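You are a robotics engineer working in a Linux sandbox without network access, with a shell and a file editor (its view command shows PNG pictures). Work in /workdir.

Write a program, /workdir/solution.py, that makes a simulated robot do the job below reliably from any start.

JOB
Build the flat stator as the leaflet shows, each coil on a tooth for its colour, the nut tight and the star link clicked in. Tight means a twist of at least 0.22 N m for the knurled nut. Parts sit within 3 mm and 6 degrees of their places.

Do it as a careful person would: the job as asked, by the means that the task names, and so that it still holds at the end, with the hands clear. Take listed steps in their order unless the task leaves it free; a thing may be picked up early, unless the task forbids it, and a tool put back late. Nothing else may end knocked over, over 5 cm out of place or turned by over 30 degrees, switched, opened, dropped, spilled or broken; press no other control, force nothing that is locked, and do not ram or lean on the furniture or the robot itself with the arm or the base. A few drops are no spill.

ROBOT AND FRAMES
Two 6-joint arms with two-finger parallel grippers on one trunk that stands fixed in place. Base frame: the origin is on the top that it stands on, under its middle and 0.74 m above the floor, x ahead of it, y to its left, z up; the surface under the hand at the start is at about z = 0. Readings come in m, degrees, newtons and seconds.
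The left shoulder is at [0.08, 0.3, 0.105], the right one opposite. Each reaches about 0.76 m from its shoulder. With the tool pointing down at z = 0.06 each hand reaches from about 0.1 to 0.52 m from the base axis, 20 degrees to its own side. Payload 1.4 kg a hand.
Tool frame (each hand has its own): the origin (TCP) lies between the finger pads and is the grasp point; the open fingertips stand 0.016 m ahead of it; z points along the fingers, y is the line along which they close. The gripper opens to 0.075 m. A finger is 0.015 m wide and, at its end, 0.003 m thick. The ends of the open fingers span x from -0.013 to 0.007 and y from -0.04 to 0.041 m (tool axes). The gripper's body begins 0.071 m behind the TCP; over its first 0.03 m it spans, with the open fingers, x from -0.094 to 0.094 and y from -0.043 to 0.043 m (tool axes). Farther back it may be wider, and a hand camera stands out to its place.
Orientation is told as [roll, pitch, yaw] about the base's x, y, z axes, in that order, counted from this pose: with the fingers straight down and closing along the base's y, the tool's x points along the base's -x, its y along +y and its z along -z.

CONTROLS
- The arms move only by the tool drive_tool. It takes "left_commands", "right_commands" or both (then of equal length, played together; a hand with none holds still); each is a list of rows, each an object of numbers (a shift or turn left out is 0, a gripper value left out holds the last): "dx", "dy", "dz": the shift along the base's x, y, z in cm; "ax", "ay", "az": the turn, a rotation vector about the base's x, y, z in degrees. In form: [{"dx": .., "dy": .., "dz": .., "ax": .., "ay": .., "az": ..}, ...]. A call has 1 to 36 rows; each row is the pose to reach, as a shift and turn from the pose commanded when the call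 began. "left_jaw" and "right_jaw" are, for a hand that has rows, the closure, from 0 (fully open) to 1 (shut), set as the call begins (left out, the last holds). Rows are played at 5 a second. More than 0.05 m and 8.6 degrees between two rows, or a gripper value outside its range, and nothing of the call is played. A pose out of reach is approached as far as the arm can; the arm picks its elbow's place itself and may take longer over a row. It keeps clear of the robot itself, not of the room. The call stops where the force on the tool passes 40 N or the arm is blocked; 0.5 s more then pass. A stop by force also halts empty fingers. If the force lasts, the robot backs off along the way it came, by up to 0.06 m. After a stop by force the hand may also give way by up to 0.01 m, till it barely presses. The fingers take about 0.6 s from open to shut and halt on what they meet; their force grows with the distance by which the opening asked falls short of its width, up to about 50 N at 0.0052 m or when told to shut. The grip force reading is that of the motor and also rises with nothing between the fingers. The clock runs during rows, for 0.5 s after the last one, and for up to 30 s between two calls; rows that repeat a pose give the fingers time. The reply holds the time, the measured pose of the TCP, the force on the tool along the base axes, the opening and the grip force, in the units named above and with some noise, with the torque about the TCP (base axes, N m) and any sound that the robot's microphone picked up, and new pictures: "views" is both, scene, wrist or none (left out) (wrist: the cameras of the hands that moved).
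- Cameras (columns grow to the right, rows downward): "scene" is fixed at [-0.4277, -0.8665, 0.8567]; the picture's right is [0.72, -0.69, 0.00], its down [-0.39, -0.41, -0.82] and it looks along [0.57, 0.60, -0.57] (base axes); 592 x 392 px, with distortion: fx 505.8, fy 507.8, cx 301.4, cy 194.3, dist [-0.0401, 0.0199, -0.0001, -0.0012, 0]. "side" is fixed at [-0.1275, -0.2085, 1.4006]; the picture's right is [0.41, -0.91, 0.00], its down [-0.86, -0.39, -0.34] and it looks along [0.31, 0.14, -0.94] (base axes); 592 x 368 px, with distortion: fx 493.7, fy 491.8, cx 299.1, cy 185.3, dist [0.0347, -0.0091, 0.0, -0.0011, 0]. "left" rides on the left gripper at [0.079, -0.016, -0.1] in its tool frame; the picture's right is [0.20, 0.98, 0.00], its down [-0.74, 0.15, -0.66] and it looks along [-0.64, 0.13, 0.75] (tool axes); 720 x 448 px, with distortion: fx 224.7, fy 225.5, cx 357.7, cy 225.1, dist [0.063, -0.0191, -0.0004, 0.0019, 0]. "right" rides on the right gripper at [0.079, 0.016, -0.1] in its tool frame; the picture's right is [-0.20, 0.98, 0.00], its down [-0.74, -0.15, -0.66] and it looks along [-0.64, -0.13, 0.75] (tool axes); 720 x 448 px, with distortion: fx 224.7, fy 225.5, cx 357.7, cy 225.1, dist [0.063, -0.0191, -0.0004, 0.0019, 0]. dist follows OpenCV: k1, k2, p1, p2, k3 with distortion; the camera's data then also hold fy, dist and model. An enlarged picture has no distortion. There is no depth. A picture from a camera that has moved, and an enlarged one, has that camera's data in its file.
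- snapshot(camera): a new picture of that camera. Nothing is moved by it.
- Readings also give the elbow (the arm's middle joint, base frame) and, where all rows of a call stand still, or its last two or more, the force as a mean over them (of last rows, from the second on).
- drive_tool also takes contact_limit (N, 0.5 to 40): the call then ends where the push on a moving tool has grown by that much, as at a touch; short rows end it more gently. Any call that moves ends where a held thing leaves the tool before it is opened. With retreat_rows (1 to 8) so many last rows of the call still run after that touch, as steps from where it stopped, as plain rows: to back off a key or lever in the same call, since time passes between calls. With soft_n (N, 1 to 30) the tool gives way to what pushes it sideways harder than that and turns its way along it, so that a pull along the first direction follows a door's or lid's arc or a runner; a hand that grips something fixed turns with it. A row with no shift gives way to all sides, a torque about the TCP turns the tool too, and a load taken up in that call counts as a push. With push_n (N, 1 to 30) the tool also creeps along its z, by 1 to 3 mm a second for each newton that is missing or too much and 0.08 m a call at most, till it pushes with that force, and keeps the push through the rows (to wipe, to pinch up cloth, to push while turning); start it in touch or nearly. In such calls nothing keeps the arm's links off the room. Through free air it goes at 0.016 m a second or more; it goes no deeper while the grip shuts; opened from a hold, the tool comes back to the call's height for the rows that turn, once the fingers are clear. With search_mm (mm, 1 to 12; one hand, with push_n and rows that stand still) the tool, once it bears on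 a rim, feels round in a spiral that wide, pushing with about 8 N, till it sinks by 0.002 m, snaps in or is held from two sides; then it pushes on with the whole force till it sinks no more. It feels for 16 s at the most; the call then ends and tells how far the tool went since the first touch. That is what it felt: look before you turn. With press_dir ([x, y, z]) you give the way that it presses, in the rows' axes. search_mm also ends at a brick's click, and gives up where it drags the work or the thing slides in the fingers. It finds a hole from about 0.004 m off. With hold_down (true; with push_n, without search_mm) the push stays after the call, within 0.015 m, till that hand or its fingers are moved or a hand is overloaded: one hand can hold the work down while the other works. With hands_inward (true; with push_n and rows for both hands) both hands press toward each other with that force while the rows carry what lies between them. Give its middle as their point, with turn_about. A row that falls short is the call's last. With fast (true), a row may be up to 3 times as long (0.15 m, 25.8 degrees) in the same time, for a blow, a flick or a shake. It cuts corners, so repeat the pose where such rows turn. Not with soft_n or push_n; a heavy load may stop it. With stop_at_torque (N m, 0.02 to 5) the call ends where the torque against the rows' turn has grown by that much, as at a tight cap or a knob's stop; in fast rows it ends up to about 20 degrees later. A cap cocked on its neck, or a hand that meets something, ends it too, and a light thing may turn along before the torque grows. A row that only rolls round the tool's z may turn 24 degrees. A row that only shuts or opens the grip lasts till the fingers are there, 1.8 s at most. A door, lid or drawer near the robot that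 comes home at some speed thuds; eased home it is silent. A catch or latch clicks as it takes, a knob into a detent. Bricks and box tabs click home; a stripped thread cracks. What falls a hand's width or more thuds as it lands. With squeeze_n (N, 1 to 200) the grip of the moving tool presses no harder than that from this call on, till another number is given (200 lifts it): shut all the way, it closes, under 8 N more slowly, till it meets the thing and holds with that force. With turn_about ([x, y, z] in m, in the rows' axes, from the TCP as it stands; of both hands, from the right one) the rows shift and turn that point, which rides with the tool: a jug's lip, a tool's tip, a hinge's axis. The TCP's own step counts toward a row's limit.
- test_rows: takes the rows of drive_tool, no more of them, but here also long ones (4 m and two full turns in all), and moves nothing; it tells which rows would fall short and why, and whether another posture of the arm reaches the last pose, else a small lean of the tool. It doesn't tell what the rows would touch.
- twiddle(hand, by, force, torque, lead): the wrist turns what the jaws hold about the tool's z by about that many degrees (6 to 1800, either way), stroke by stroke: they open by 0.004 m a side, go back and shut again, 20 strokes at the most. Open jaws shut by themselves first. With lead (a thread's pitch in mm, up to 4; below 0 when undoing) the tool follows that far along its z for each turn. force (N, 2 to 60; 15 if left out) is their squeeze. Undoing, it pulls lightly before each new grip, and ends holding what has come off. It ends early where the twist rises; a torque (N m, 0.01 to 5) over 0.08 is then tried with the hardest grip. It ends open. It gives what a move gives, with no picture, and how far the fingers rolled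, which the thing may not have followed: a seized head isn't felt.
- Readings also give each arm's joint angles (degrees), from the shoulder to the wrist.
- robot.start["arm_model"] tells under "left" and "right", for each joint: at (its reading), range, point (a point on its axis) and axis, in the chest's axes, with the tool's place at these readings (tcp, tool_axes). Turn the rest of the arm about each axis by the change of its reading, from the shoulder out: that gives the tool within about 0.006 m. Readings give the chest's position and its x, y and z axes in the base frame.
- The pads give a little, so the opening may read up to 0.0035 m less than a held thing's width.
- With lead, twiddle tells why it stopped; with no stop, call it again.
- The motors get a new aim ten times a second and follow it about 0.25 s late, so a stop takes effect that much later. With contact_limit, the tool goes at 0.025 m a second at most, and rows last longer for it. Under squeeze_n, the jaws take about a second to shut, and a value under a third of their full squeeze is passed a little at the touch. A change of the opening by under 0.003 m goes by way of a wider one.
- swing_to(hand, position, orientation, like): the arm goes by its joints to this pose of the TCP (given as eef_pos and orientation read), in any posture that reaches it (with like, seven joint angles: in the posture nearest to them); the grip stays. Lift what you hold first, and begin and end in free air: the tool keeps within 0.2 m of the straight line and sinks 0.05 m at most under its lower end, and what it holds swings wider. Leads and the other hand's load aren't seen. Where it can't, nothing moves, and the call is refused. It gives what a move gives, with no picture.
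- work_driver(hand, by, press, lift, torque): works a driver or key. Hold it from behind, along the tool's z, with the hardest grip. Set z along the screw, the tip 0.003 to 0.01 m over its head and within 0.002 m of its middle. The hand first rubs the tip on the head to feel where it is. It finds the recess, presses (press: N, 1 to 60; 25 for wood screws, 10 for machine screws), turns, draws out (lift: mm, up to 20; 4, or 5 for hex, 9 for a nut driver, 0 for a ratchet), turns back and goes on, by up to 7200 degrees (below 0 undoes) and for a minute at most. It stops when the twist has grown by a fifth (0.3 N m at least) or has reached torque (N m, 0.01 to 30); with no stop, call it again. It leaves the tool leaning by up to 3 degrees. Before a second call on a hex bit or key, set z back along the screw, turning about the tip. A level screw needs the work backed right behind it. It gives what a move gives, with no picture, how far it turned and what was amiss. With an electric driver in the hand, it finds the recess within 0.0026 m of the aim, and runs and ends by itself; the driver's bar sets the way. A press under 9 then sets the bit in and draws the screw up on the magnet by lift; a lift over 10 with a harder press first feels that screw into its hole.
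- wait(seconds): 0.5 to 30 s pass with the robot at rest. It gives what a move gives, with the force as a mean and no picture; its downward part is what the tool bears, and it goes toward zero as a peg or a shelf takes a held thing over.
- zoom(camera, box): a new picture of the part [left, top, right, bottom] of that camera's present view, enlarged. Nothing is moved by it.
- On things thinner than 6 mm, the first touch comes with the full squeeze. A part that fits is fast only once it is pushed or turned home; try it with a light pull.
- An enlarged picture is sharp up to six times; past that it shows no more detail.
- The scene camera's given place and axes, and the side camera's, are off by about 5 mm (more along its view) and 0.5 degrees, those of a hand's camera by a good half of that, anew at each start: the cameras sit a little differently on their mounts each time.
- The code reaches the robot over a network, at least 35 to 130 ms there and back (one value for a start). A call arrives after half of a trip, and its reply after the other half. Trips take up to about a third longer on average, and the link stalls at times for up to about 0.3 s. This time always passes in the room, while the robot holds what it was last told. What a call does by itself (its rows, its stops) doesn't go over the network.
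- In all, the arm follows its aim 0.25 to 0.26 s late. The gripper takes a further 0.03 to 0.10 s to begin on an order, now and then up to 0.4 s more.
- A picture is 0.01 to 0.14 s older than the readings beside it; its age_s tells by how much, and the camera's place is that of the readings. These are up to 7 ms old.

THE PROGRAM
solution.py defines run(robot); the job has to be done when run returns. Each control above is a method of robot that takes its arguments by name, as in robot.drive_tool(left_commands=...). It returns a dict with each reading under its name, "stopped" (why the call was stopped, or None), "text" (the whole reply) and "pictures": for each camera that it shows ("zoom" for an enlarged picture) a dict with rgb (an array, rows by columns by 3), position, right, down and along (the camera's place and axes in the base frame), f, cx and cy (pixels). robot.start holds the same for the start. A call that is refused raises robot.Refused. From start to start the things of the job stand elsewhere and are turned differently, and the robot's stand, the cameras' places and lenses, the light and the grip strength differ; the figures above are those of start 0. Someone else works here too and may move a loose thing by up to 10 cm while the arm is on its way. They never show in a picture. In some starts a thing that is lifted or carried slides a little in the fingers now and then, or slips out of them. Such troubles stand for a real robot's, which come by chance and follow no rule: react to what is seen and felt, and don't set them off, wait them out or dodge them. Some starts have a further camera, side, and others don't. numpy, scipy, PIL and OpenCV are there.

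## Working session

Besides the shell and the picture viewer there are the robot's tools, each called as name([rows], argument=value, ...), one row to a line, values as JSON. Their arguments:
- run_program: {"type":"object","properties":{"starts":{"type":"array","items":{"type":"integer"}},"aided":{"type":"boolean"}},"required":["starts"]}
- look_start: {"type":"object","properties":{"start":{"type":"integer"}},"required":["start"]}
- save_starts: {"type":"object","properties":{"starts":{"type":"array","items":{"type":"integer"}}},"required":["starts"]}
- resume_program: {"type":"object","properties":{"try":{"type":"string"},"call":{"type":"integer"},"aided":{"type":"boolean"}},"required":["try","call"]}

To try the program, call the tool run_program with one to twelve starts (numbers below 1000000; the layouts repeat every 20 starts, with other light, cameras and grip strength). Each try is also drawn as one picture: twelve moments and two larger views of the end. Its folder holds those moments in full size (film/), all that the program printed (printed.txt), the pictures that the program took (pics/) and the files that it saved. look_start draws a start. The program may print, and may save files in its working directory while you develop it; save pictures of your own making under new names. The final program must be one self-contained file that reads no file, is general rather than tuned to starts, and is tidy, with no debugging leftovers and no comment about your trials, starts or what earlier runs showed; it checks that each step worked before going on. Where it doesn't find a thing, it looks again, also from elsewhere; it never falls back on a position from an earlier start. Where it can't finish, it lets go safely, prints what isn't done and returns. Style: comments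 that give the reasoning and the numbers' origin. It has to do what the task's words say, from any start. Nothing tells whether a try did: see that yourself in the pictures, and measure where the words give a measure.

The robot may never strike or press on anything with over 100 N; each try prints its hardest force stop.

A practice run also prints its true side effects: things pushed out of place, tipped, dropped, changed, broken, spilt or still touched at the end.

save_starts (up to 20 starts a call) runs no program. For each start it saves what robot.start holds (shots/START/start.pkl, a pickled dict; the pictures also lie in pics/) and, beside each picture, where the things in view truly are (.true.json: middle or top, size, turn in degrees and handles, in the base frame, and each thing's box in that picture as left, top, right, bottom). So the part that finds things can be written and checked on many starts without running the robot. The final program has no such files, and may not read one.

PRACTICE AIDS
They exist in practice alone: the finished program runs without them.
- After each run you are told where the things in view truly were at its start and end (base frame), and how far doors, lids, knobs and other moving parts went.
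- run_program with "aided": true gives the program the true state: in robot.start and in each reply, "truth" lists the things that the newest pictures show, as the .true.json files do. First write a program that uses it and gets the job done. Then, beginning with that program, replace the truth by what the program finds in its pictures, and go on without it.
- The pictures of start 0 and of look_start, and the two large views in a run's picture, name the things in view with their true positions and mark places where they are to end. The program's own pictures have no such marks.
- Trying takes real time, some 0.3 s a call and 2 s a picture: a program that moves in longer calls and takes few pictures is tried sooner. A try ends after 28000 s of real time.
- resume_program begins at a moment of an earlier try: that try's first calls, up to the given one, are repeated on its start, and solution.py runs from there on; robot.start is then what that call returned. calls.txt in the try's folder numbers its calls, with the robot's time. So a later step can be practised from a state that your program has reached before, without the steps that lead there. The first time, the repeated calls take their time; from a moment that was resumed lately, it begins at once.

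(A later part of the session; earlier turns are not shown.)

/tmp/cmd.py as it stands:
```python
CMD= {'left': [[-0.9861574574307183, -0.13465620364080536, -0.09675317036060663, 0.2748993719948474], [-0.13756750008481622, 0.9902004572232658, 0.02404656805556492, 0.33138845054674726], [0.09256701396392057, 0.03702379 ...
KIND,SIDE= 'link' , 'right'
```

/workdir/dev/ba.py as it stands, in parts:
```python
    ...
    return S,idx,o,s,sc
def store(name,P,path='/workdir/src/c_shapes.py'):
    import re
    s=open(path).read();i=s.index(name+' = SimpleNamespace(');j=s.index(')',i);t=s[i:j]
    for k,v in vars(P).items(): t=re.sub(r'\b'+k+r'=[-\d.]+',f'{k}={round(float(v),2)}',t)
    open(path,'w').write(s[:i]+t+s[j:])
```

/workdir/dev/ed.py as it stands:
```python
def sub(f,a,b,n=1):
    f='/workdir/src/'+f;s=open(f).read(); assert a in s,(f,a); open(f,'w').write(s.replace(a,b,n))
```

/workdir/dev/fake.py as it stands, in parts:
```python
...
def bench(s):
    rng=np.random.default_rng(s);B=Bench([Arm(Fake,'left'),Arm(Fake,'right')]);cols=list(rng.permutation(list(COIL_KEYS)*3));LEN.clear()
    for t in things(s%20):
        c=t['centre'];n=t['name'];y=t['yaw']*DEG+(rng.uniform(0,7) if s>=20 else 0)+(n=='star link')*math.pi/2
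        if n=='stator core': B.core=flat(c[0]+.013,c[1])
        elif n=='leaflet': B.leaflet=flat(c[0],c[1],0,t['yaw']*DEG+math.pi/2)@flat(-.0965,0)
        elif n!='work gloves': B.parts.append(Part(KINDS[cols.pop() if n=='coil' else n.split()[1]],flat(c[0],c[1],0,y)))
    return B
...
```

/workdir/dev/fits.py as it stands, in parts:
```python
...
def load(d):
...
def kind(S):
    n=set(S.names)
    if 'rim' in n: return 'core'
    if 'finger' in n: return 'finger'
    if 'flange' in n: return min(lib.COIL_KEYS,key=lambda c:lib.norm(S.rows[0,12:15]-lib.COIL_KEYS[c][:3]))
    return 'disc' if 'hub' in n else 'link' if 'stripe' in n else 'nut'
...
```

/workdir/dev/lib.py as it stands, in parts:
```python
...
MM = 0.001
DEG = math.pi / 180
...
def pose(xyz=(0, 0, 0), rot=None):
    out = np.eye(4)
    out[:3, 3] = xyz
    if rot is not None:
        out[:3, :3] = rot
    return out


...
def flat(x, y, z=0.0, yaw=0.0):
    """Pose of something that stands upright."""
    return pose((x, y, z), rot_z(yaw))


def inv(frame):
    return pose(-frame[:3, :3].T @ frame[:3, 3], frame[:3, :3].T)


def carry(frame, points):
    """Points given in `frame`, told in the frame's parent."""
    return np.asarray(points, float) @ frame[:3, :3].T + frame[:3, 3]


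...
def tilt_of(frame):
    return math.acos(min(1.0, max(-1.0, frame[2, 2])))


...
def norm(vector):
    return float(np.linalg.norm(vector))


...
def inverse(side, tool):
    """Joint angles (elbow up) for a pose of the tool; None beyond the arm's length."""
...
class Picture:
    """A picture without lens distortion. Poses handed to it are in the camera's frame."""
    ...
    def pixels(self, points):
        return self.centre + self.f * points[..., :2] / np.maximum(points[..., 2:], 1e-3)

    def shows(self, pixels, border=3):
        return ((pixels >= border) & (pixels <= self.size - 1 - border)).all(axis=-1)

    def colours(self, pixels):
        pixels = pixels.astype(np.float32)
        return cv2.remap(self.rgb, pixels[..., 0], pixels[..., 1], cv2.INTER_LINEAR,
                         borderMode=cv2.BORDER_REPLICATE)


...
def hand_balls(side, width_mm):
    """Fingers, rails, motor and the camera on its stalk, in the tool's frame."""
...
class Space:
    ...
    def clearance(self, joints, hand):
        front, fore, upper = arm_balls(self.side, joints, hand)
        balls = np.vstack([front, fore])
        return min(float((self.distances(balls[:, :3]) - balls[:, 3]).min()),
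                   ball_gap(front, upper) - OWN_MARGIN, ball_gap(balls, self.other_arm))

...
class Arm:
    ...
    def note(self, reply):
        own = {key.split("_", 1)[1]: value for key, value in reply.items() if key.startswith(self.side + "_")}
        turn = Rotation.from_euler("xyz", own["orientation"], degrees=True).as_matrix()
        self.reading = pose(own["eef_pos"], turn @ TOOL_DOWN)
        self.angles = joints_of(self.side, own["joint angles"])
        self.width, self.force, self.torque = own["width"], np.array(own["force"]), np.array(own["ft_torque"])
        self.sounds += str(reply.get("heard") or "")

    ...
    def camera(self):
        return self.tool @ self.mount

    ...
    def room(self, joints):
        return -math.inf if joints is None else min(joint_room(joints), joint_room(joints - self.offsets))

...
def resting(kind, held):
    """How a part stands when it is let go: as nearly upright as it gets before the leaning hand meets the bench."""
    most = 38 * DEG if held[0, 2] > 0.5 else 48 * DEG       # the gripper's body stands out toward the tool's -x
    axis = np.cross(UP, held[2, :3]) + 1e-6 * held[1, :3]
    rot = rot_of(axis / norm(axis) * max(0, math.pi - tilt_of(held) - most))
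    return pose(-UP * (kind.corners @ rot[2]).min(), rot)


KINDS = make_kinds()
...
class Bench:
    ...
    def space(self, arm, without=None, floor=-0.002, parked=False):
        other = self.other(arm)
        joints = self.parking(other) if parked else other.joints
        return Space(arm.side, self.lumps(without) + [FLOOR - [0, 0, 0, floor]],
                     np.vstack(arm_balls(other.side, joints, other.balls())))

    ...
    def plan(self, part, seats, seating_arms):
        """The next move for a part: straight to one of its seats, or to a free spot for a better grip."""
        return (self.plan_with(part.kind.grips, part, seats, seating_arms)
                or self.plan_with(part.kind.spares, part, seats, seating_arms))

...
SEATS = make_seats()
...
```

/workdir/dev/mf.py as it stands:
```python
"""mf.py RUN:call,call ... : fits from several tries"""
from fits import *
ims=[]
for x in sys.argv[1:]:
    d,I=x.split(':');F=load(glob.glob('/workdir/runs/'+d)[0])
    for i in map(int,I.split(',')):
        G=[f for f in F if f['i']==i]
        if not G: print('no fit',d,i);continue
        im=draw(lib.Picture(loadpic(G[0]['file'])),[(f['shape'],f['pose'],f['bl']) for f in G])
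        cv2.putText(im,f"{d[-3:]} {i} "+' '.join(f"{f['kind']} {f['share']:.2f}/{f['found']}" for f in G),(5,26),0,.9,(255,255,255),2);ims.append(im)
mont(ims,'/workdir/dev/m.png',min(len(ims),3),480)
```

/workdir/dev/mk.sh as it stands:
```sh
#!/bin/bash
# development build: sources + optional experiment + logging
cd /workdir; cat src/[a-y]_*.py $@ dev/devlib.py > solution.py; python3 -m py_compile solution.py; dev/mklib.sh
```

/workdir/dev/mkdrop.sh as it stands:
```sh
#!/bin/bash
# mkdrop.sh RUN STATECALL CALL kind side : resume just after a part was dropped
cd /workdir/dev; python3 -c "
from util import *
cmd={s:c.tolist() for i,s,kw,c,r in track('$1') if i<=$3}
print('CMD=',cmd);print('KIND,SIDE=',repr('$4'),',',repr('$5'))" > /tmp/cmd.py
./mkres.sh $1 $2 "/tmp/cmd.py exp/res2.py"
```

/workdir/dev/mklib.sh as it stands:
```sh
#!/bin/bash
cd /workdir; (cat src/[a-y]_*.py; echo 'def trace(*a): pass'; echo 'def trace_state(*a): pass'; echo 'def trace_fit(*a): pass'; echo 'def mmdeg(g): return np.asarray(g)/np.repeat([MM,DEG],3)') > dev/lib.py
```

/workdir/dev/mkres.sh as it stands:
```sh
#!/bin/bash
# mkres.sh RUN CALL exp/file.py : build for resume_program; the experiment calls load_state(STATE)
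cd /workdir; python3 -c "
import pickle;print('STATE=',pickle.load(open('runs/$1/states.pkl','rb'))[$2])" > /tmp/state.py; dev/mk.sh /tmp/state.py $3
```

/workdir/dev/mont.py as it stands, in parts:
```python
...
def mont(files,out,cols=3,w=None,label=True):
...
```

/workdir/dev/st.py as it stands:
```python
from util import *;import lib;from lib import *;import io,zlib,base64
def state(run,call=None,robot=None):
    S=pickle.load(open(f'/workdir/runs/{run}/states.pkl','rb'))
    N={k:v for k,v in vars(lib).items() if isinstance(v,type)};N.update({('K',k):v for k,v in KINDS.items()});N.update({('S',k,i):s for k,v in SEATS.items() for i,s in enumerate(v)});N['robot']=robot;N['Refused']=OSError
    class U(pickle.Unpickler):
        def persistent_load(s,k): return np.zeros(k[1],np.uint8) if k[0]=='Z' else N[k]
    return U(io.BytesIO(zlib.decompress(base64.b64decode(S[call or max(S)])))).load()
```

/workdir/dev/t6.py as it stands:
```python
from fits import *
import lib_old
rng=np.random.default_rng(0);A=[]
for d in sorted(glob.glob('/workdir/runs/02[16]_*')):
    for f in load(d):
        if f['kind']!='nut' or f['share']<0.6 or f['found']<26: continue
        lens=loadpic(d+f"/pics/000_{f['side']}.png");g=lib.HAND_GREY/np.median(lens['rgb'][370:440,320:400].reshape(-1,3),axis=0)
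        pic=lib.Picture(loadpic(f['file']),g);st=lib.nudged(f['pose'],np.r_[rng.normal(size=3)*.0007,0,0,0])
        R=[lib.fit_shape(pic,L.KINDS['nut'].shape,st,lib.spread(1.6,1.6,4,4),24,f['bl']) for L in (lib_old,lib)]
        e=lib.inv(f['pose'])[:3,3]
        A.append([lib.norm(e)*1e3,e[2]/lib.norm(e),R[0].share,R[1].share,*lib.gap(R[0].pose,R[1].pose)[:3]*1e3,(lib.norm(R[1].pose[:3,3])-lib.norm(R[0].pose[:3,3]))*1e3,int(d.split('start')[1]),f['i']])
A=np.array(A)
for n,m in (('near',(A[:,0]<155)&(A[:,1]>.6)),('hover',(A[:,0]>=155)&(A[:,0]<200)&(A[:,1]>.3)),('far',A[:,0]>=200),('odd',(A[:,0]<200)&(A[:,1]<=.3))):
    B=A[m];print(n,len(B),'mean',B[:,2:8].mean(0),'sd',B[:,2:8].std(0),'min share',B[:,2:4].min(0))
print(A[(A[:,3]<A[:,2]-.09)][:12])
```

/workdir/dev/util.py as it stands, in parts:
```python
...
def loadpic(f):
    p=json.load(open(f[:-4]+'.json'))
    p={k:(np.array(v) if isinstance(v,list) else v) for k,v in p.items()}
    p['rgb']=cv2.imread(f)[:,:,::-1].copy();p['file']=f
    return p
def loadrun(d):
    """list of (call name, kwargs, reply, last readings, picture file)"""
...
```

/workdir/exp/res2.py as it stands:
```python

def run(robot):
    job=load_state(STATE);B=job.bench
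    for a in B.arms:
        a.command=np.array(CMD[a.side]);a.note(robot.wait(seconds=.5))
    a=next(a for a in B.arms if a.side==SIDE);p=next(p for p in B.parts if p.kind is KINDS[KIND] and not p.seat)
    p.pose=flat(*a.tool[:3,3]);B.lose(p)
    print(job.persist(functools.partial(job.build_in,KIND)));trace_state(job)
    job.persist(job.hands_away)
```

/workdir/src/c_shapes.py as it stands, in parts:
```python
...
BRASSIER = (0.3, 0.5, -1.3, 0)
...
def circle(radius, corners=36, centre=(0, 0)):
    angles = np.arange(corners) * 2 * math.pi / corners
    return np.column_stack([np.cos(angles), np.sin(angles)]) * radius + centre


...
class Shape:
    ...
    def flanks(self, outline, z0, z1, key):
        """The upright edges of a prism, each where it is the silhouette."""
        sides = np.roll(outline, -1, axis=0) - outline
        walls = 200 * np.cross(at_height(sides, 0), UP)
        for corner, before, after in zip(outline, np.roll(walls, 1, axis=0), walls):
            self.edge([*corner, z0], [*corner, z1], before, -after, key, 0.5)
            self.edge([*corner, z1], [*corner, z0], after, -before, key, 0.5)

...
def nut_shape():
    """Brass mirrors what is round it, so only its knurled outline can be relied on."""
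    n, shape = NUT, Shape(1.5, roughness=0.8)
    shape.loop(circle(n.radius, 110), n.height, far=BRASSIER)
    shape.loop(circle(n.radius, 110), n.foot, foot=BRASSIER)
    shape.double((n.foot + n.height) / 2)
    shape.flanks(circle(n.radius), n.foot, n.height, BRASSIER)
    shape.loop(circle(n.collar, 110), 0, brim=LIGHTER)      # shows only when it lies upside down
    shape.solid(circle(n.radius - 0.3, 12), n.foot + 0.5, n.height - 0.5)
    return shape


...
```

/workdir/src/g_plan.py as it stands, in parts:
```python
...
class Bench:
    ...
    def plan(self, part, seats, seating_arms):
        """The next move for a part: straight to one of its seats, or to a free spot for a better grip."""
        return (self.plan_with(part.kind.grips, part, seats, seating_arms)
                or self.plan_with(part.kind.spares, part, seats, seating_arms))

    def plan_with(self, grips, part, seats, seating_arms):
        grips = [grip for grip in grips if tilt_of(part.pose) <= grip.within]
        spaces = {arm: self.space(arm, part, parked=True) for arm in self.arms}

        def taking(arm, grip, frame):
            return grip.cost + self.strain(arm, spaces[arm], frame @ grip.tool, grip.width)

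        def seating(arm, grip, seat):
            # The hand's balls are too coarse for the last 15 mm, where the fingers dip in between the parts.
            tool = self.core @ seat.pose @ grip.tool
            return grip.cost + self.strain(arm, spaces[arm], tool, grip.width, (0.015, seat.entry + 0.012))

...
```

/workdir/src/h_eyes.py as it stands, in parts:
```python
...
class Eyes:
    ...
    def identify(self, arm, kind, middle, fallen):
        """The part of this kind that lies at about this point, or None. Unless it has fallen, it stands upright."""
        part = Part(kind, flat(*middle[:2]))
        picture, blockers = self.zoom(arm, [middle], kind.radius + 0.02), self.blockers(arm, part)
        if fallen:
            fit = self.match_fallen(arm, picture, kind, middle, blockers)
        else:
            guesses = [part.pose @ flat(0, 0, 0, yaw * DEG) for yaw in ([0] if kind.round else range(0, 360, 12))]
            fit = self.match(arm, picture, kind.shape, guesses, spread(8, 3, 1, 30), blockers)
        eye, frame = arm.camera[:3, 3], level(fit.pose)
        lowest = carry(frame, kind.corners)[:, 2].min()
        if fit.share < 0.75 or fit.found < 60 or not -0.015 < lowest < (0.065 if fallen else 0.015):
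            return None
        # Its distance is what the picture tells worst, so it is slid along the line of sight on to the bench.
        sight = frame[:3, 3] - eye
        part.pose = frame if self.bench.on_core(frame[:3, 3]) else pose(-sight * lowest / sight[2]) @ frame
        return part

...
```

```bash
cd /workdir/dev && python3 - <<'E'
from ed import sub
sub('c_shapes.py','shape.flanks(circle(n.radius), n.foot, n.height, BRASSIER)','shape.flanks(circle(n.radius + 0.1), n.foot, n.height, BRASSIER)        # the crests of the knurl')
E
./mk.sh && python3 t6.py | head -4; cat > t7.py <<'E'
from st import *
J=state('026_start135');B=J.bench
import fits
f=[f for f in fits.load('/workdir/runs/026_start135') if f['kind']=='nut' and f['i']>=528 and f['share']>.75][0]
a=next(a for a in B.arms if a.side==f['side']);a.note(f['last'])
p=[p for p in B.parts if p.kind is KINDS['nut']][0];p.pose=a.camera@f['pose']
print(f['i'],(inv(B.core)@p.pose).round(3))
o=[]
for a in B.arms:
    sp=B.space(a,p,parked=True)
    for g in p.kind.spares:
        T=p.pose@g.tool
        if T[2,2]>-.5: continue
        q=inverse(a.side,T)
        if a.room(q)<3*DEG: continue
        o.append((round(sp.clearance(q,hand_balls(a.side,46))/MM,1),round(sp.clearance(q,hand_balls(a.side,40))/MM,1),a.side,g.pitch,round(g.cost,1),round(180-tilt_of(T)/DEG),round(tilt_of(resting(p.kind,g.held))/DEG)))
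print(len(o),sorted(o)[::-1][:8]);m=B.plan(p,SEATS['nut'],B.arms);print(m and m.cost)
E
python3 t7.py
```

```text
near 311 mean [ 0.9   0.89  0.01 -0.02 -0.38 -0.37] sd [0.06 0.06 0.07 0.07 0.41 0.4 ] min share [0.63 0.6 ]
hover 60 mean [ 0.98  0.97 -0.01 -0.   -0.21 -0.21] sd [0.03 0.04 0.12 0.11 0.37 0.36] min share [0.85 0.71]
far 35 mean [ 0.99  0.98  0.01 -0.02 -0.05 -0.04] sd [0.06 0.06 0.23 0.29 0.4  0.52] min share [0.66 0.63]
odd 20 mean [ 0.88  0.85 -0.13  0.06  0.05  0.04] sd [0.1  0.08 0.44 0.16 0.28 0.29] min share [0.6  0.57]
531 [[-0.61 -0.3  -0.73 -0.01]
 [ 0.31 -0.94  0.13 -0.02]
 [-0.73 -0.15  0.67  0.04]
 [ 0.    0.    0.    1.  ]]
215 [(-0.9, -1.5, 'right', -45, 21.1, 11, 7), (-1.4, -4.1, 'right', -30, 18.2, 13, 22), (-1.6, -1.7, 'right', 30, 15.2, 25, 0), (-1.6, -2.3, 'right', 45, 18.1, 16, 7), (-1.6, -3.3, 'right', 45, 21.1, 7, 7), (-2.1, -2.3, 'right', 30, 10.2, 20, 0), (-2.1, -2.8, 'right', -30, 13.2, 20, 22), (-2.2, -3.0, 'right', -45, 16.1, 17, 7)]
None
```

```bash
cd /workdir/dev && python3 - <<'E'
from ed import sub
sub('h_eyes.py','''        # Its distance is what the picture''','''        if kind.round:      # it is given the turn that puts its y level, for the fingers to close along
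            frame = frame @ flat(0, 0, 0, math.atan2(frame[2, 1], frame[2, 0]))
        # Its distance is what the picture''')
E
./mk.sh; sed -i "s/^print(f\['i'\]/p.pose=p.pose@flat(0,0,0,math.atan2(p.pose[2,1],p.pose[2,0]));print(carry(p.pose,p.kind.corners)[:,2].min(),inv(B.core)[:3]@p.pose[:,3]\/MM,f['i']/" t7.py; python3 t7.py; python3 mf.py '026*135:531'
```

```text
0.028650727248810685 [-12.52 -17.32  41.21] 531 [[ 0.66  0.17 -0.73 -0.01]
 [-0.11  0.99  0.13 -0.02]
 [ 0.75 -0.    0.67  0.04]
 [ 0.    0.    0.    1.  ]]
191 [(-0.2, -1.1, 'left', 45, 21.1, 4, 0), (-0.4, -1.2, 'right', -45, 21.1, 16, 7), (-0.6, -1.5, 'left', -30, 18.2, 17, 0), (-0.7, -1.0, 'right', 15, 16.6, 32, 0), (-0.7, -1.0, 'left', 15, 16.6, 32, 0), (-0.7, -2.0, 'right', -30, 18.2, 11, 22), (-0.8, -1.8, 'right', -45, 21.1, 4, 7), (-0.9, -1.8, 'left', -15, 16.6, 32, 0)]
None
```

View /workdir/dev/m.png

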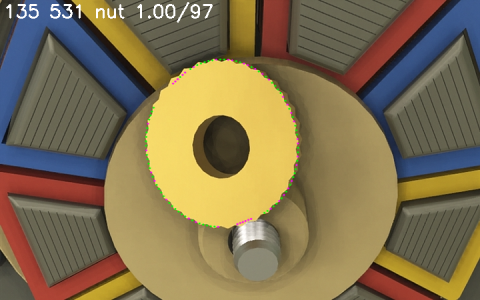

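```bash
cd /workdir/dev && python3 - <<'E'
from ed import sub
sub('g_plan.py','''        """The next move for a part: straight to one of its seats, or to a free spot for a better grip."""
        return (self.plan_with(part.kind.grips, part, seats, seating_arms)
                or self.plan_with(part.kind.spares, part, seats, seating_arms))

    def plan_with(self, grips, part, seats, seating_arms):
        grips = [grip for grip in grips if tilt_of(part.pose) <= grip.within]
        spaces = {arm: self.space(arm, part, parked=True) for arm in self.arms}
''','''        """The next move for a part: straight to one of its seats, or to a free spot for a better grip.

        As a last resort the margins round things are given up; the fingers stop at a touch in any case.
        """
        for grips, slack in ((part.kind.grips, 0.0), (part.kind.spares, 0.0), (part.kind.spares, 0.003)):
            spaces = {arm: self.space(arm, part, parked=True) for arm in self.arms}
            for space in spaces.values():
                space.planes[:, 3] += slack
            grips = [grip for grip in grips if tilt_of(part.pose) <= grip.within]
            move = self.best_move(part, grips, spaces, seats, seating_arms)
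            if move:
                return move
        return None

    def best_move(self, part, grips, spaces, seats, seating_arms):''')
E
sed -n '/def best_move/,+4p' ../src/g_plan.py; ./mk.sh; python3 t7.py | tail -1; for s in 134 138 135 139 124; do echo $s $(grep -E "STATE|NOTE test" ../runs/026_start$s/trace.txt | tail -2) $(grep -B4 -E "NOTE test" ../runs/026_start$s/trace.txt | grep pick | tail -1 | cut -c1-30); done; ./mkdrop.sh 026_start134 394 407 disc left
```

```text
    def best_move(self, part, grips, spaces, seats, seating_arms):
        def taking(arm, grip, frame):
            return grip.cost + self.strain(arm, spaces[arm], frame @ grip.tool, grip.width)

        def seating(arm, grip, seat):
20.71978454610474
134 394 STATE 407 NOTE test drop clamp disc [360.7 -94.9 91.1] 399 pick clamp disc left -15 0
138 361 STATE 375 NOTE test drop clamp disc [366.6 -95. 93.1] 367 pick clamp disc right 0 0.
135 513 STATE 527 NOTE test drop knurled nut [376.7 -93.9 88.9] 519 pick knurled nut right 0 0
139 433 STATE 447 NOTE test drop knurled nut [ 249.6 -227.8 87.9] 439 pick knurled nut right 0 0
124 509 STATE 523 NOTE test drop star link [ 384.1 -233.9 77.5] 515 pick star link right 0 0.0
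```

resume_program(try="026_start134", call=407)

```text
start 134: the program ran to its end; ended at 595 s after 50 calls; force stops 0; side effects: none; picture: runs/027_start134/film.png
truly, at the start (base frame, m): coil middle [0.212, 0.028, 0.01], turned -137.0 degrees; coil middle [0.16, -0.103, 0.01], turned -148.0 degrees; coil middle [0.311, 0.078, 0.01], turned 106.0 degrees; coil middle [0.261, -0.277, 0.01], turned 81.0 degrees; coil middle [0.5, -0.002, 0.01], turned -11.0 degrees; coil middle [0.209, -0.437, 0.01], turned -68.0 degrees; coil middle [0.411, 0.217, 0.01], turned -61.0 degrees; coil middle [0.138, -0.036, 0.01], turned 80.0 degrees; coil middle [0.477, -0.334, 0.01], turned -31.0 degrees; clamp disc middle [0.444, 0.114, 0.008], turned 51.0 degrees; knurled nut middle [0.169, -0.301, 0.007], turned -10.0 degrees; star link middle [0.254, -0.337, 0.012], turned -76.0 degrees; stator core middle [0.355, -0.1, 0.031], turned -90.0 degrees; work gloves middle [0.624, 0.348, 0.013], turned -82.0 degrees; leaflet middle [0.632, -0.1, 0.133], turned -90.0 degrees
truly, at the end (base frame, m): coil middle [0.393, -0.056, 0.024], turned 60.0 degrees; coil middle [0.33, -0.132, 0.024], turned -140.0 degrees; coil middle [0.33, -0.068, 0.024], turned 140.0 degrees; coil middle [0.318, -0.1, 0.024], turned 180.0 degrees; coil middle [0.359, -0.051, 0.024], turned 100.0 degrees; coil middle [0.415, -0.083, 0.024], turned 20.0 degrees; coil middle [0.393, -0.143, 0.024], turned -60.0 degrees; coil middle [0.415, -0.118, 0.024], turned -20.0 degrees; coil middle [0.359, -0.149, 0.024], turned -100.0 degrees; clamp disc middle [0.369, -0.1, 0.042], turned 145.0 degrees; knurled nut middle [0.169, -0.301, 0.007], turned -10.0 degrees; star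 link middle [0.254, -0.337, 0.012], turned -76.0 degrees; work gloves middle [0.624, 0.348, 0.013], turned -82.0 degrees; stator core middle [0.355, -0.1, 0.031], turned -90.0 degrees
True
calls 51 wall 70 cpu 13
```

```bash
cd /workdir/dev && cut -c1-110 ../runs/027_start134/trace.txt | grep -v line | head -20; ./mkdrop.sh 026_start138 361 375 disc right
```

```text
7 found clamp disc [352.2 -78.7  51.9] 22.20
30 pick clamp disc right 0 0.00 [-2.5  0.1  1.1 -0.3 -0.1  0.5]
32 pick clamp disc right 0 0.00 [-0.2  0.5  0.5  0.1 -0.1 -0.1]
34  down [ 0.9 -0.3  0.9  0.2 -0.1  0. ] [0.5 1.6 0.9]
35  shut 27.20 [0.8 0.4 0. ]
37  held 27.20 [-1.8  0.5 -0.1 -0.2 -0.2 -0. ]
44  enter [-1.6 -1.4 19.   0.4  0.2 -0.2] [-1.2  0.1  0.9]
45  home [-1.5 -0.9  0.3  0.6  0.2 -0.2] [-0.3  0.6  6.1]
49  seated [-0.2 -0.6  0.5  0.  -0.1  0.2]
49 cal 21 0.90 [361.9 -98.9] [ 0.1  1.  -0.4  2.3 -1.8 -0.5] [ 0.7 -0.1  0.7  0.9  1.7  0.8]
49 STATE
```

resume_program(try="026_start138", call=375)

```text
start 138: the program ran to its end; ended at 494 s after 52 calls; force stops 0; side effects: none; picture: runs/028_start138/film.png
truly, at the start (base frame, m): coil middle [0.143, 0.254, 0.01], turned -109.0 degrees; coil middle [0.345, -0.455, 0.01], turned -33.0 degrees; coil middle [0.438, 0.093, 0.01], turned 55.0 degrees; coil middle [0.291, -0.279, 0.01], turned -60.0 degrees; coil middle [0.338, 0.182, 0.01], turned 72.0 degrees; coil middle [0.179, -0.142, 0.01], turned 48.0 degrees; coil middle [0.442, 0.236, 0.01], turned 176.0 degrees; coil middle [0.221, 0.111, 0.01], turned 0.0 degrees; coil middle [0.486, -0.396, 0.01], turned 141.0 degrees; clamp disc middle [0.31, 0.093, 0.008], turned -2.0 degrees; knurled nut middle [0.392, -0.302, 0.007], turned -146.0 degrees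; star link middle [0.12, -0.149, 0.012], turned -12.0 degrees; stator core middle [0.355, -0.1, 0.031], turned -90.0 degrees; work gloves middle [0.624, 0.348, 0.013], turned -82.0 degrees; leaflet middle [0.612, -0.061, 0.133], turned -86.0 degrees
truly, at the end (base frame, m): coil middle [0.393, -0.056, 0.024], turned 60.0 degrees; coil middle [0.33, -0.132, 0.024], turned -140.0 degrees; coil middle [0.415, -0.083, 0.024], turned 20.0 degrees; coil middle [0.393, -0.143, 0.024], turned -60.0 degrees; coil middle [0.359, -0.05, 0.024], turned 100.0 degrees; coil middle [0.359, -0.15, 0.024], turned -100.0 degrees; coil middle [0.318, -0.099, 0.024], turned -180.0 degrees; coil middle [0.415, -0.118, 0.024], turned -20.0 degrees; coil middle [0.33, -0.068, 0.024], turned 140.0 degrees; clamp disc middle [0.368, -0.101, 0.042], turned 137.0 degrees; knurled nut middle [0.392, -0.302, 0.007], turned -146.0 degrees; star link middle [0.12, -0.149, 0.012], turned -12.0 degrees; work gloves middle [0.624, 0.348, 0.013], turned -82.0 degrees; stator core middle [0.354, -0.1, 0.031], turned -90.0 degrees
True
calls 53 wall 64 cpu 11
```

```bash
cd /workdir/dev && sed -n '408,440p' ../runs/027_start134/calls.txt | cut -c1-40 | awk '{print $2,$3,$4}' | tr '\n' ';'; echo; cut -c1-110 ../runs/028_start138/trace.txt | grep -v line | head -8; ./mkdrop.sh 026_start135 513 527 nut right
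```

```text
512.2 s wait;513.3 s wait;518.0 s drive_tool;521.9 s drive_tool;522.0 s snapshot;523.1 s zoom;524.4 s zoom;527.4 s drive_tool;527.6 s snapshot;530.2 s drive_tool;530.4 s snapshot;532.9 s drive_tool;533.0 s snapshot;536.5 s drive_tool;536.7 s snapshot;541.6 s drive_tool;544.2 s drive_tool;544.6 s snapshot;547.3 s drive_tool;547.5 s snapshot;550.2 s drive_tool;550.3 s snapshot;552.8 s drive_tool;553.0 s snapshot;556.5 s drive_tool;556.6 s snapshot;560.9 s drive_tool;561.1 s test_rows;567.4 s drive_tool;567.5 s zoom;568.4 s drive_tool;568.5 s zoom;568.7 s test_rows;
6 found clamp disc [369.2 -98.4  35.7] 0.00
30 pick clamp disc right 0 0.00 [-1.5 -0.6 -0.5  0.   0.   0.4]
32 pick clamp disc right 0 0.00 [-0.1  1.   0.5 -0.  -0.1 -0.1]
34 pick clamp disc right 0 0.00 [-0.2  0.2 -0.  -0.  -0.  -0.3]
36  down [-1.3 -0.3  1.8  0.1  0.1  0.2] [ 1.8 -0.3  2.1]
37  shut 26.80 [5.  2.5 3.1]
39  held 26.80 [-0.4  0.2  1.6 -0.2 -0.1 -0. ]
46  enter [-0.9 -0.  16.8 -0.1 -0.  -0.1] [1.4 2.  1.1]
```

resume_program(try="026_start135", call=527)

```text
start 135: the program ran to its end; ended at 925 s after 159 calls; force stops 0; side effects: none; picture: runs/029_start135/film.png
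truly, at the start (base frame, m): coil middle [0.322, 0.112, 0.01], turned -28.0 degrees; coil middle [0.516, -0.454, 0.01], turned -63.0 degrees; coil middle [0.209, 0.179, 0.01], turned -61.0 degrees; coil middle [0.303, -0.421, 0.01], turned 162.0 degrees; coil middle [0.35, 0.274, 0.01], turned -149.0 degrees; coil middle [0.202, -0.25, 0.01], turned 108.0 degrees; coil middle [0.431, 0.069, 0.01], turned -49.0 degrees; coil middle [0.164, 0.004, 0.01], turned 93.0 degrees; coil middle [0.531, -0.384, 0.01], turned -39.0 degrees; clamp disc middle [0.452, 0.323, 0.008], turned 48.0 degrees; knurled nut middle [0.448, -0.256, 0.007], turned 6.0 degrees; star link middle [0.307, -0.263, 0.012], turned 43.0 degrees; stator core middle [0.355, -0.1, 0.031], turned -90.0 degrees; work gloves middle [0.624, 0.348, 0.013], turned -82.0 degrees; leaflet middle [0.6, -0.082, 0.133], turned -86.0 degrees
truly, at the end (base frame, m): coil middle [0.393, -0.056, 0.024], turned 60.0 degrees; coil middle [0.415, -0.117, 0.024], turned -20.0 degrees; coil middle [0.33, -0.067, 0.024], turned 140.0 degrees; coil middle [0.318, -0.1, 0.024], turned 180.0 degrees; coil middle [0.359, -0.051, 0.024], turned 100.0 degrees; coil middle [0.416, -0.083, 0.024], turned 20.0 degrees; coil middle [0.393, -0.143, 0.024], turned -60.0 degrees; coil middle [0.329, -0.132, 0.024], turned -139.0 degrees; coil middle [0.359, -0.15, 0.024], turned -100.0 degrees; clamp disc middle [0.369, -0.1, 0.041], turned -154.0 degrees; knurled nut middle [0.368, -0.1, 0.056], turned 131.0 degrees; star link middle [0.307, -0.263, 0.012], turned 43.0 degrees; work gloves middle [0.624, 0.348, 0.013], turned -82.0 degrees; stator core middle [0.355, -0.1, 0.031], turned -90.0 degrees
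True
calls 160 wall 311 cpu 15
```

```bash
cd /workdir/dev && cut -c1-110 ../runs/029_start135/trace.txt | grep -v line | head -42; ./mkdrop.sh 026_start139 433 447 nut right
```

```text
5 found knurled nut [ 357.3 -105.    43. ] 30.00
29 pick knurled nut right 15 8.56 [-0.5 -1.4 -0.4  1.5  0.7 -1.4]
31 pick knurled nut right 15 8.56 [0.  0.3 0.3 0.5 1.1 0.2]
33 pick knurled nut right 15 8.56 [-0.1 -0.3 -0.1 -0.6  1.3  0.9]
35  down [-0.1 -1.3  0.1 -0.2 -0.  -0.3] [ 0.3 -0.2  1. ]
36  shut 32.80 [2.1 1.9 1.5]
37  held 32.80 [0. 0. 0. 0. 0. 0.]
39  SLID [ 3.5 -0.6  1.5  1.5  5.5  3.9]
41  set 0.00 [-0.3  0.5  0.5 -0.1 -0.3  0.1] [-0.7 -1.4  5. ]
46 pick knurled nut right 0 0.00 [ 1.6  0.9  1.4  0.6 -0.2  3.9]
48 pick knurled nut right 0 0.00 [-0.1 -0.9  0.5  0.2 -0.  -0.6]
50  down [-1.  -0.7  0.6 -0.2 -0.4 -0.4] [-1.4 -0.6  1.5]
51  shut 33.10 [0.8 0.8 2.9]
53  held 33.10 [-1.3 -0.1  1.5 -0.  -1.7  0. ]
66  started [ 0.6 -0.1  7.6  0.2 -1.   0. ] [3.2 0.7 3.3]
73  stroke 8.38 True 229.52 0.02 0.07 33.60
80  stroke 7.17 True 229.42 0.04 0.04 33.30
87  stroke 6.31 True 229.33 0.05 0.08 32.60
94  stroke 4.90 True 229.43 0.01 0.10 33.20
101  stroke 3.94 True 229.24 0.05 0.07 32.60
108  stroke 2.88 True 229.42 0.07 0.07 33.30
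117  stroke 0.91 True 229.21 0.03 0.02 32.60
124  stroke 0.46 False 25.12 0.00 -0.02 32.50
126   twist 0.12 -0.90
127   twist 0.17 -1.49
128   twist 0.13 -1.88
129   twist 0.19 -2.07
130   twist 0.25 -2.66
131   twist 0.32 -2.45
132   twist 0.29 -2.33
133   twist 0.26 -2.21
134   twist 0.38 -2.08
135   twist 0.34 -2.04
136   twist 0.35 -2.31
137   twist 0.34 -2.47
138   twist 0.22 -2.22
139   twist 0.34 -2.98
140   twist 0.39 -3.13
147  stroke 0.23 False 0.43 0.04 -0.17 32.20
149   twist 0.10 -0.80
150   twist 0.19 -1.80
151   twist 0.31 -2.69
```

resume_program(try="026_start139", call=447)

```text
start 139: the program ran to its end; ended at 922 s after 230 calls; force stops 0; side effects: none; picture: runs/030_start139/film.png
truly, at the start (base frame, m): coil middle [0.18, -0.062, 0.01], turned 54.0 degrees; coil middle [0.62, -0.364, 0.01], turned 83.0 degrees; coil middle [0.322, 0.294, 0.01], turned -168.0 degrees; coil middle [0.464, -0.258, 0.01], turned -11.0 degrees; coil middle [0.353, 0.218, 0.01], turned 82.0 degrees; coil middle [0.366, -0.462, 0.01], turned -95.0 degrees; coil middle [0.137, 0.133, 0.01], turned -52.0 degrees; coil middle [0.344, 0.097, 0.01], turned 53.0 degrees; coil middle [0.404, -0.329, 0.01], turned -37.0 degrees; clamp disc middle [0.459, 0.234, 0.008], turned 85.0 degrees; knurled nut middle [0.184, -0.239, 0.007], turned -138.0 degrees; star link middle [0.452, -0.397, 0.012], turned -50.0 degrees; stator core middle [0.355, -0.1, 0.031], turned -90.0 degrees; work gloves middle [0.624, 0.348, 0.013], turned -82.0 degrees; leaflet middle [0.621, -0.073, 0.133], turned -89.0 degrees
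truly, at the end (base frame, m): coil middle [0.393, -0.143, 0.024], turned -60.0 degrees; coil middle [0.415, -0.117, 0.024], turned -20.0 degrees; coil middle [0.33, -0.068, 0.024], turned 140.0 degrees; coil middle [0.393, -0.057, 0.024], turned 60.0 degrees; coil middle [0.33, -0.133, 0.024], turned -140.0 degrees; coil middle [0.415, -0.083, 0.024], turned 20.0 degrees; coil middle [0.318, -0.099, 0.024], turned 180.0 degrees; coil middle [0.36, -0.051, 0.024], turned 100.0 degrees; coil middle [0.36, -0.149, 0.024], turned -100.0 degrees; clamp disc middle [0.368, -0.101, 0.041], turned -94.0 degrees; knurled nut middle [0.368, -0.1, 0.056], turned 138.0 degrees; star link middle [0.452, -0.397, 0.012], turned -50.0 degrees; work gloves middle [0.624, 0.348, 0.013], turned -82.0 degrees; stator core middle [0.354, -0.1, 0.031], turned -90.0 degrees
Setback: the nut is upside down.
Setback: the fingers missed the knurled nut.
Setback: the fingers can't get down to the knurled nut.
True
calls 231 wall 409 cpu 22
```

```bash
cd /workdir/dev && cut -c1-110 ../runs/030_start139/trace.txt | grep -v -E "line|stroke|twist" | head -36; ./mkdrop.sh 026_start124 509 523 link right
```

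```text
7 found knurled nut [ 264.8 -254.6    0. ] 0.00
29 pick knurled nut right 0 0.00 [-0.8  0.1 -3.5 -0.2  0.  -1.4]
31  down [-0.8  0.6  0.7  0.2  0.1 -0.2] [-0.2 -0.8  1. ]
32  shut 32.80 [-3.   0.   0.9]
34  held 32.80 [-0.3  0.1  0.2 -0.1 -1.   0. ]
44  started [ 0.3  0.1  4.3  0.6 -0.7 -0. ] [3.9 1.5 0. ]
74 SETBACK the nut is upside down
81 pick knurled nut left 30 10.25 [-6.5  0.1  4.2  0.6 -0.1 -2. ]
83 pick knurled nut left 30 10.25 [-2.3 -1.1  0.5 -0.1  0.1  0.5]
85 pick knurled nut left 30 10.25 [-0.4 -0.2  0.5 -0.  -0.1  0.5]
87  down [-0.4  0.9  0.7  0.2  0.4 -0.3] [-0.6  4.6 -0.7]
88  shut 29.00 [-1.   5.   0.5]
88 SETBACK the fingers missed the knurled nut
94 pick knurled nut left 30 15.25 [ 2.7  2.2 -0.5  0.   0.1 -0.9]
96 pick knurled nut left 30 15.25 [-0.1  0.8  0.4 -0.1 -0.3  0.8]
98  down [-0.3  0.2  1.6  0.   0.2  0.1] [-0.1  0.7  2. ]
99  shut 32.10 [-1.9  4.1 -0.4]
100  held 32.10 [0. 0. 0. 0. 0. 0.]
102  SLID [ 3.2 -1.6 -1.  -0.1  0.3  0.1]
104  set 82.00 [-1.7 -3.   4.8 -1.4  1.2 -0.3] [1.7 0.3 6.6]
111 pick knurled nut right 30 10.25 [-9.2  4.2 -0.6  7.2 -2.6 -0.9]
113 pick knurled nut right 30 10.25 [-1.7  0.7  0.4  1.8  0.4  2.4]
115 SETBACK the fingers can't get down to the knurled nut
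119 pick knurled nut right 45 13.06 [ 1.4 -0.5 -0.3 -0.4  2.4 -3.4]
121 pick knurled nut right 45 13.06 [-0.8  0.8 -0.1 -0.1 -1.5  1.9]
123  down [-0.4 -0.5 -1.8 -0.3 -0.2 -0.4] [-1.3 -0.1  2.3]
124  shut 32.80 [-0.7  0.1 -0.1]
125  held 32.80 [0. 0. 0. 0. 0. 0.]
129  set 7.00 [-2.7  0.5  0.7  0.1  1.   0.1] [ 0.6 -0.6  4.5]
134 pick knurled nut right 0 0.00 [ 0.4  3.6  3.   0.3 -0.7 -2. ]
136 pick knurled nut right 0 0.00 [-0.8 -0.2  0.1  0.2  0.3 -0.9]
138  down [-1.  -0.4  0.8  0.2  0.3 -0.1] [-0.2 -0.1  1.3]
139  shut 32.50 [-0.3 -2.9  1.3]
141  held 32.50 [-2.3  0.1  0.5 -0.2 -1.9  0. ]
154  started [ 0.4 -0.1  7.9  1.1 -1.3  0. ] [ 3.  -0.2  4.5]
229 STATE
```

resume_program(try="026_start124", call=523)

```text
start 124: the program ran to its end; ended at 811 s after 62 calls; force stops 0; side effects: none; picture: runs/031_start124/film.png
truly, at the start (base frame, m): coil middle [0.163, 0.056, 0.01], turned 116.0 degrees; coil middle [0.411, -0.263, 0.01], turned -115.0 degrees; coil middle [0.471, 0.247, 0.01], turned -164.0 degrees; coil middle [0.591, -0.44, 0.01], turned 81.0 degrees; coil middle [0.233, 0.043, 0.01], turned 171.0 degrees; coil middle [0.161, -0.386, 0.01], turned 16.0 degrees; coil middle [0.417, 0.079, 0.01], turned -22.0 degrees; coil middle [0.36, 0.176, 0.01], turned 180.0 degrees; coil middle [0.516, -0.345, 0.01], turned -171.0 degrees; clamp disc middle [0.246, 0.225, 0.008], turned 138.0 degrees; knurled nut middle [0.369, -0.44, 0.007], turned -57.0 degrees; star link middle [0.426, -0.393, 0.012], turned -111.0 degrees; stator core middle [0.355, -0.1, 0.031], turned -90.0 degrees; work gloves middle [0.624, 0.348, 0.013], turned -82.0 degrees; leaflet middle [0.627, -0.084, 0.133], turned -88.0 degrees
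truly, at the end (base frame, m): coil middle [0.318, -0.1, 0.024], turned 180.0 degrees; coil middle [0.33, -0.132, 0.024], turned -140.0 degrees; coil middle [0.33, -0.068, 0.024], turned 140.0 degrees; coil middle [0.393, -0.143, 0.024], turned -60.0 degrees; coil middle [0.359, -0.05, 0.024], turned 100.0 degrees; coil middle [0.359, -0.149, 0.024], turned -100.0 degrees; coil middle [0.393, -0.057, 0.024], turned 60.0 degrees; coil middle [0.415, -0.117, 0.024], turned -20.0 degrees; coil middle [0.415, -0.084, 0.024], turned 20.0 degrees; clamp disc middle [0.368, -0.1, 0.041], turned 137.0 degrees; knurled nut middle [0.368, -0.1, 0.056], turned 74.0 degrees; star link middle [0.277, -0.1, 0.033], turned -90.0 degrees; work gloves middle [0.624, 0.348, 0.013], turned -82.0 degrees; stator core middle [0.354, -0.1, 0.031], turned -90.0 degrees
True
calls 63 wall 73 cpu 15
```

```bash
cd /workdir/dev && cut -c1-110 ../runs/031_start124/trace.txt | grep -v -E "line|stroke|twist" | head -30; ./mk.sh
```

```text
5 found star link [ 401.1 -304.2   10.1] 89.75
29 pick star link right -45 13.06 [ 1.1 -3.9  0.2 -1.1 -1.4 -0.3]
31 pick star link right -45 13.06 [ 0.5 -0.3 -0.  -0.6 -1.  -0.6]
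33  down [-0.4  0.2  0.1 -0.4  0.6  0.5] [-1.  -0.1  1.9]
34  shut 25.50 [-0.6 -0.2 -0.5]
35  held 25.50 [0. 0. 0. 0. 0. 0.]
37  SLID [ 0.7 -0.3 -2.9  0.4  2.1  0.8]
39  set 7.00 [-0.8  0.4 -1.4  0.4 -0.1  0.7] [-2.   1.   1.3]
45 pick star link right 0 0.00 [ 2.  -0.2 -2.5 -0.2  0.2  0. ]
47  down [ 0.7  0.8  1.2  0.3 -0.1  0.5] [ 0.2 -0.7  1.2]
48  shut 19.30 [-0.7  0.9  0.3]
50  held 19.30 [-0.4 -0.2 -1.3  0.5  0.4 -0.6]
57  enter [0.4 0.  1.3 0.  0.2 0.6] [ 0.3 -1.1  1.5]
58  push [ 0.2  0.  -0.7  0.1  0.2  0.6] [ 2.2  3.5 13.5] snap
61 STATE
```

```bash
cd /workdir/runs && for d in 02[1269]_* 030_*; do echo "${d/_start/:} $(grep -E 'twist|stroke.*False' $d/trace.txt | awk '{ if($2=="stroke") printf " |L%s a%d f%s w%s:",$3,$5,$6,$8; else printf " %d",$3*100 }')"; done | cut -c1-200
```

```text
021:14  |L0.31 a24 f0.01 w32.90: 6 25 23 20 27 26 31 25 30 36 35 35 37 38 39 |L0.05 a0 f0.07 w32.40: 11 28 42 46 49 63
021:18  |L0.30 a15 f0.02 w32.80: 0 21 23 28 26 38 30 34 42 43 37 45
021:19  |L0.40 a18 f0.04 w32.90: 1 24 26 25 27 28 41 33 34 37 32 27 27 23 23 |L0.28 a3 f0.07 w32.20: 13 26 27 33 48 49 39 45 43 42 42 39 47 40 52
021:20  |L0.07 a29 f0.06 w33.20: 9 20 25 28 19 24 28 30 28 33 31 39 28 41 44 |L0.30 a0 f0.03 w32.30: 2 15 32 42 42 38 42 49
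021:21  |L0.14 a12 f0.05 w32.90: -1 17 25 22 33 24 30 28 36 39 43 35 33 41 33 |L0.14 a0 f0.05 w33.10: 2 31 28 33 37 43 38 48
021:23  |L0.34 a15 f0.04 w32.30: 7 21 28 31 24 21 24 28 26 38 27 28 36 38 38 |L0.20 a1 f0.06 w32.20: 0 17 31 42 40 39 42 42 49
021:24  |L0.02 a13 f0.05 w33.10: 5 21 27 20 25 26 27 30 27 33 31 34 32 34 38 |L0.15 a2 f0.05 w32.20: 2 21 13 36 37 40 42 44 50
021:25  |L0.43 a22 f0.04 w32.10: 21 15 24 26 24 24 28 26 32 38 32 31 33 30 33 |L0.30 a0 f0.05 w32.30: 2 17 35 32 33 40 38 53
021:27  |L0.23 a11 f0.07 w32.70: -4 9 24 21 22 30 28 25 24 28 36 24 28 31 34 |L0.10 a1 f0.03 w32.30: 7 21 35 43 37 42 44 52
021:28  |L0.35 a20 f0.02 w32.90: 6 16 24 22 30 30 28 28 27 41 31 42 35 36 41 |L0.18 a0 f0.01 w32.80: 15 30 43 41 46
021:35  |L0.24 a15 f0.04 w33.00: 9 24 18 21 22 32 36 39 28 34 32 40 36 40 43 |L0.19 a0 f0.06 w33.30: 10 28 37 54
021:36  |L-0.14 a5 f0.06 w32.70: 12 28 18 26 27 23 11 32 26 27 25 27 28 33 37 |L-0.04 a0 f0.09 w32.90: 9 21 28 31 42 35 41 38 49 38 55
022:102  |L0.50 a12 f0.08 w32.70: 16 16 21 21 23 24 20 34 27 32 43 35 42 32 33 |L0.31 a0 f0.04 w32.70: 8 15 40 43 36 44 47
022:106  |L0.50 a41 f0.07 w33.10: 11 19 28 28 28 34 39 36 36 41 39 44 41 42 43 |L0.23 a1 f0.01 w32.60: -4 -3 20 16 16 4 10 11 18 24 18 26 32 38 41 |L0.20 a0 f0.03 w32.60: -14 -2 22 26 22 16 9 12 18 17
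022:109  |L0.19 a17 f0.03 w32.90: 10 24 22 25 25 21 23 26 28 31 31 31 36 33 38 |L0.43 a0 f0.02 w33.20: 0 22 32 44 47
022:110 
022:111  |L0.39 a21 f0.06 w32.90: 11 22 19 31 27 32 30 33 36 35 32 40 33 42 43 |L0.22 a0 f0.11 w33.40: 8 16 10 21 37 41 42 45 45 50 50 48 46 60
022:112 
022:113  |L0.41 a15 f0.04 w32.10: 6 18 17 21 22 24 21 34 31 31 28 27 41 30 42 |L0.32 a0 f0.01 w32.20: -2 12 35 38 38 49
022:117  |L0.37 a10 f0.06 w32.60: 7 20 19 25 24 18 28 28 31 28 28 28 30 31 32 |L0.31 a1 f0.00 w32.20: 3 21 42 42 35 45
026:120  |L0.15 a32 f0.00 w33.00: 11 19 28 19 28 28 28 21 14 5 3 8 10 18 20 |L-0.22 a3 f0.01 w33.30: 10 37 33 37 32 41 38 28 22 22 27 27 23 7 5 |L-0.08 a0 f0.05 w32.50: 10 36 38 42 42 43 47 45 47 51
026:121  |L-0.34 a18 f0.06 w32.50: 22 18 23 23 28 24 32 28 28 37 33 35 36 32 36 |L-0.00 a1 f0.03 w32.40: 3 17 28 39 40 43 44 46
026:123  |L0.41 a32 f0.05 w33.00: 12 18 28 24 33 34 38 36 38 39 37 45 51
026:124  |L0.36 a20 f0.02 w32.00: 11 20 22 21 26 23 35 32 33 32 38 45
026:125  |L0.31 a16 f0.06 w33.20: 33 26 15 28 24 36 30 31 35 34 28 44 33 39 36 |L0.10 a1 f0.07 w33.20: 1 23 20 28 25 21 24 33 27 18 20 12 15 19 19 |L0.12 a0 f0.08 w33.30: 10 28 39 33 39 39 39 41 28 30
026:127  |L0.22 a24 f0.06 w32.50: 3 19 27 27 23 30 35 28 32 34 36 38 36 35 38 |L0.35 a3 f0.05 w32.40: 4 25 33 36 50
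026:128  |L0.29 a11 f0.07 w33.00: 8 17 17 24 22 26 28 30 26 27 31 33 36 36 37 |L0.18 a0 f0.04 w33.10: -4 17 33 37 39 41 45 40 31 35 28 23 24 22 33 |L0.29 a0 f0.01 w32.80: 1 20 34 45
026:132  |L0.32 a33 f0.04 w33.00: 5 23 28 20 32 43 31 27 37 31 41 43 43 56
026:134 
026:135 
026:138 
026:139 
029:135  |L0.46 a25 f0.00 w32.50: 12 17 13 19 25 32 28 26 38 34 35 34 22 34 39 |L0.23 a0 f0.04 w32.20: 10 19 31 40 44 40 49
030:139  |L0.52 a24 f0.02 w32.70: 5 17 20 23 34 28 35 35 40 38 36 40 36 40 45
```

```bash
cd /workdir; ls shots | wc -l; ls shots/0 shots/0/pics; python3 -c "import pyflakes" ; python3 -c "import pycodestyle"; awk 'length>120{print FILENAME": "FNR": "length}' src/*.py | tr '\n' ' '
```

```text
20
shots/0:
pics
start.pkl

shots/0/pics:
000_left.json
000_left.png
000_left.true.json
000_right.json
000_right.png
000_right.true.json
000_scene.json
000_scene.png
000_scene.true.json
000_side.json
000_side.png
000_side.true.json
src/f_arm.py: 68: 124 src/g_plan.py: 79: 124 src/g_plan.py: 108: 121 src/g_plan.py: 155: 122 src/g_plan.py: 284: 122 src/h_eyes.py: 77: 122 src/h_eyes.py: 93: 125 src/h_eyes.py: 159: 121 src/h_eyes.py: 194: 126 src/h_eyes.py: 220: 121 src/h_eyes.py: 245: 121 src/i_survey.py: 56: 124 src/j_work.py: 12: 121 src/j_work.py: 155: 123 src/k_nut.py: 23: 124 src/k_nut.py: 107: 134 Traceback (most recent call last):
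  File "<string>", line 1, in <module>
    import pyflakes
ModuleNotFoundError: No module named 'pyflakes'
Traceback (most recent call last):
  File "<string>", line 1, in <module>
    import pycodestyle
ModuleNotFoundError: No module named 'pycodestyle'
```

```bash
cd /workdir/dev && cat > t8.py <<'E'
from st import *
ims=[];seen=set()
for d in sorted(glob.glob('/workdir/runs/02[0126]_*'))[::-1]:
    run=d[14:];s=int(run.split('start')[1])
    if s%20 in seen or not os.path.exists(d+'/states.pkl'): continue
    seen.add(s%20)
    S=pickle.load(open(d+'/states.pkl','rb'));J=state(run,min(S));R=loadrun(d);L=J.bench.leaflet;best=None
    V=L[:3,:3]@[.5,0,.866];U=-L[:3,1];mid=L[:3,3]+V*.15
    for i,(name,kw,r,last,f) in enumerate(R,1):
        if i<min(S) and name=='snapshot':
            a=next(a for a in J.bench.arms if a.side==kw['camera']);a.note(last);pic=Picture(loadpic(f),J.eyes.gains[a])
            uu,vv=np.meshgrid(np.linspace(-.21,.21,300),np.linspace(.3,0,212));X=carry(inv(a.camera),L[:3,3]+uu[...,None]*U+vv[...,None]*V);px=pic.pixels(X)
            sc=pic.shows(px).mean()**3/np.linalg.norm(X,axis=2).mean()
            if best is None or sc>best[0]: best=sc,np.uint8(np.clip(pic.colours(px)[:,:,::-1]*1.3,0,255)).copy()
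    cv2.putText(best[1],str(s),(3,14),0,.5,(0,0,255),2);ims.append(best[1])
print(len(ims));mont(ims,'m.png',5,300)
E
python3 t8.py
```

```text
20
```

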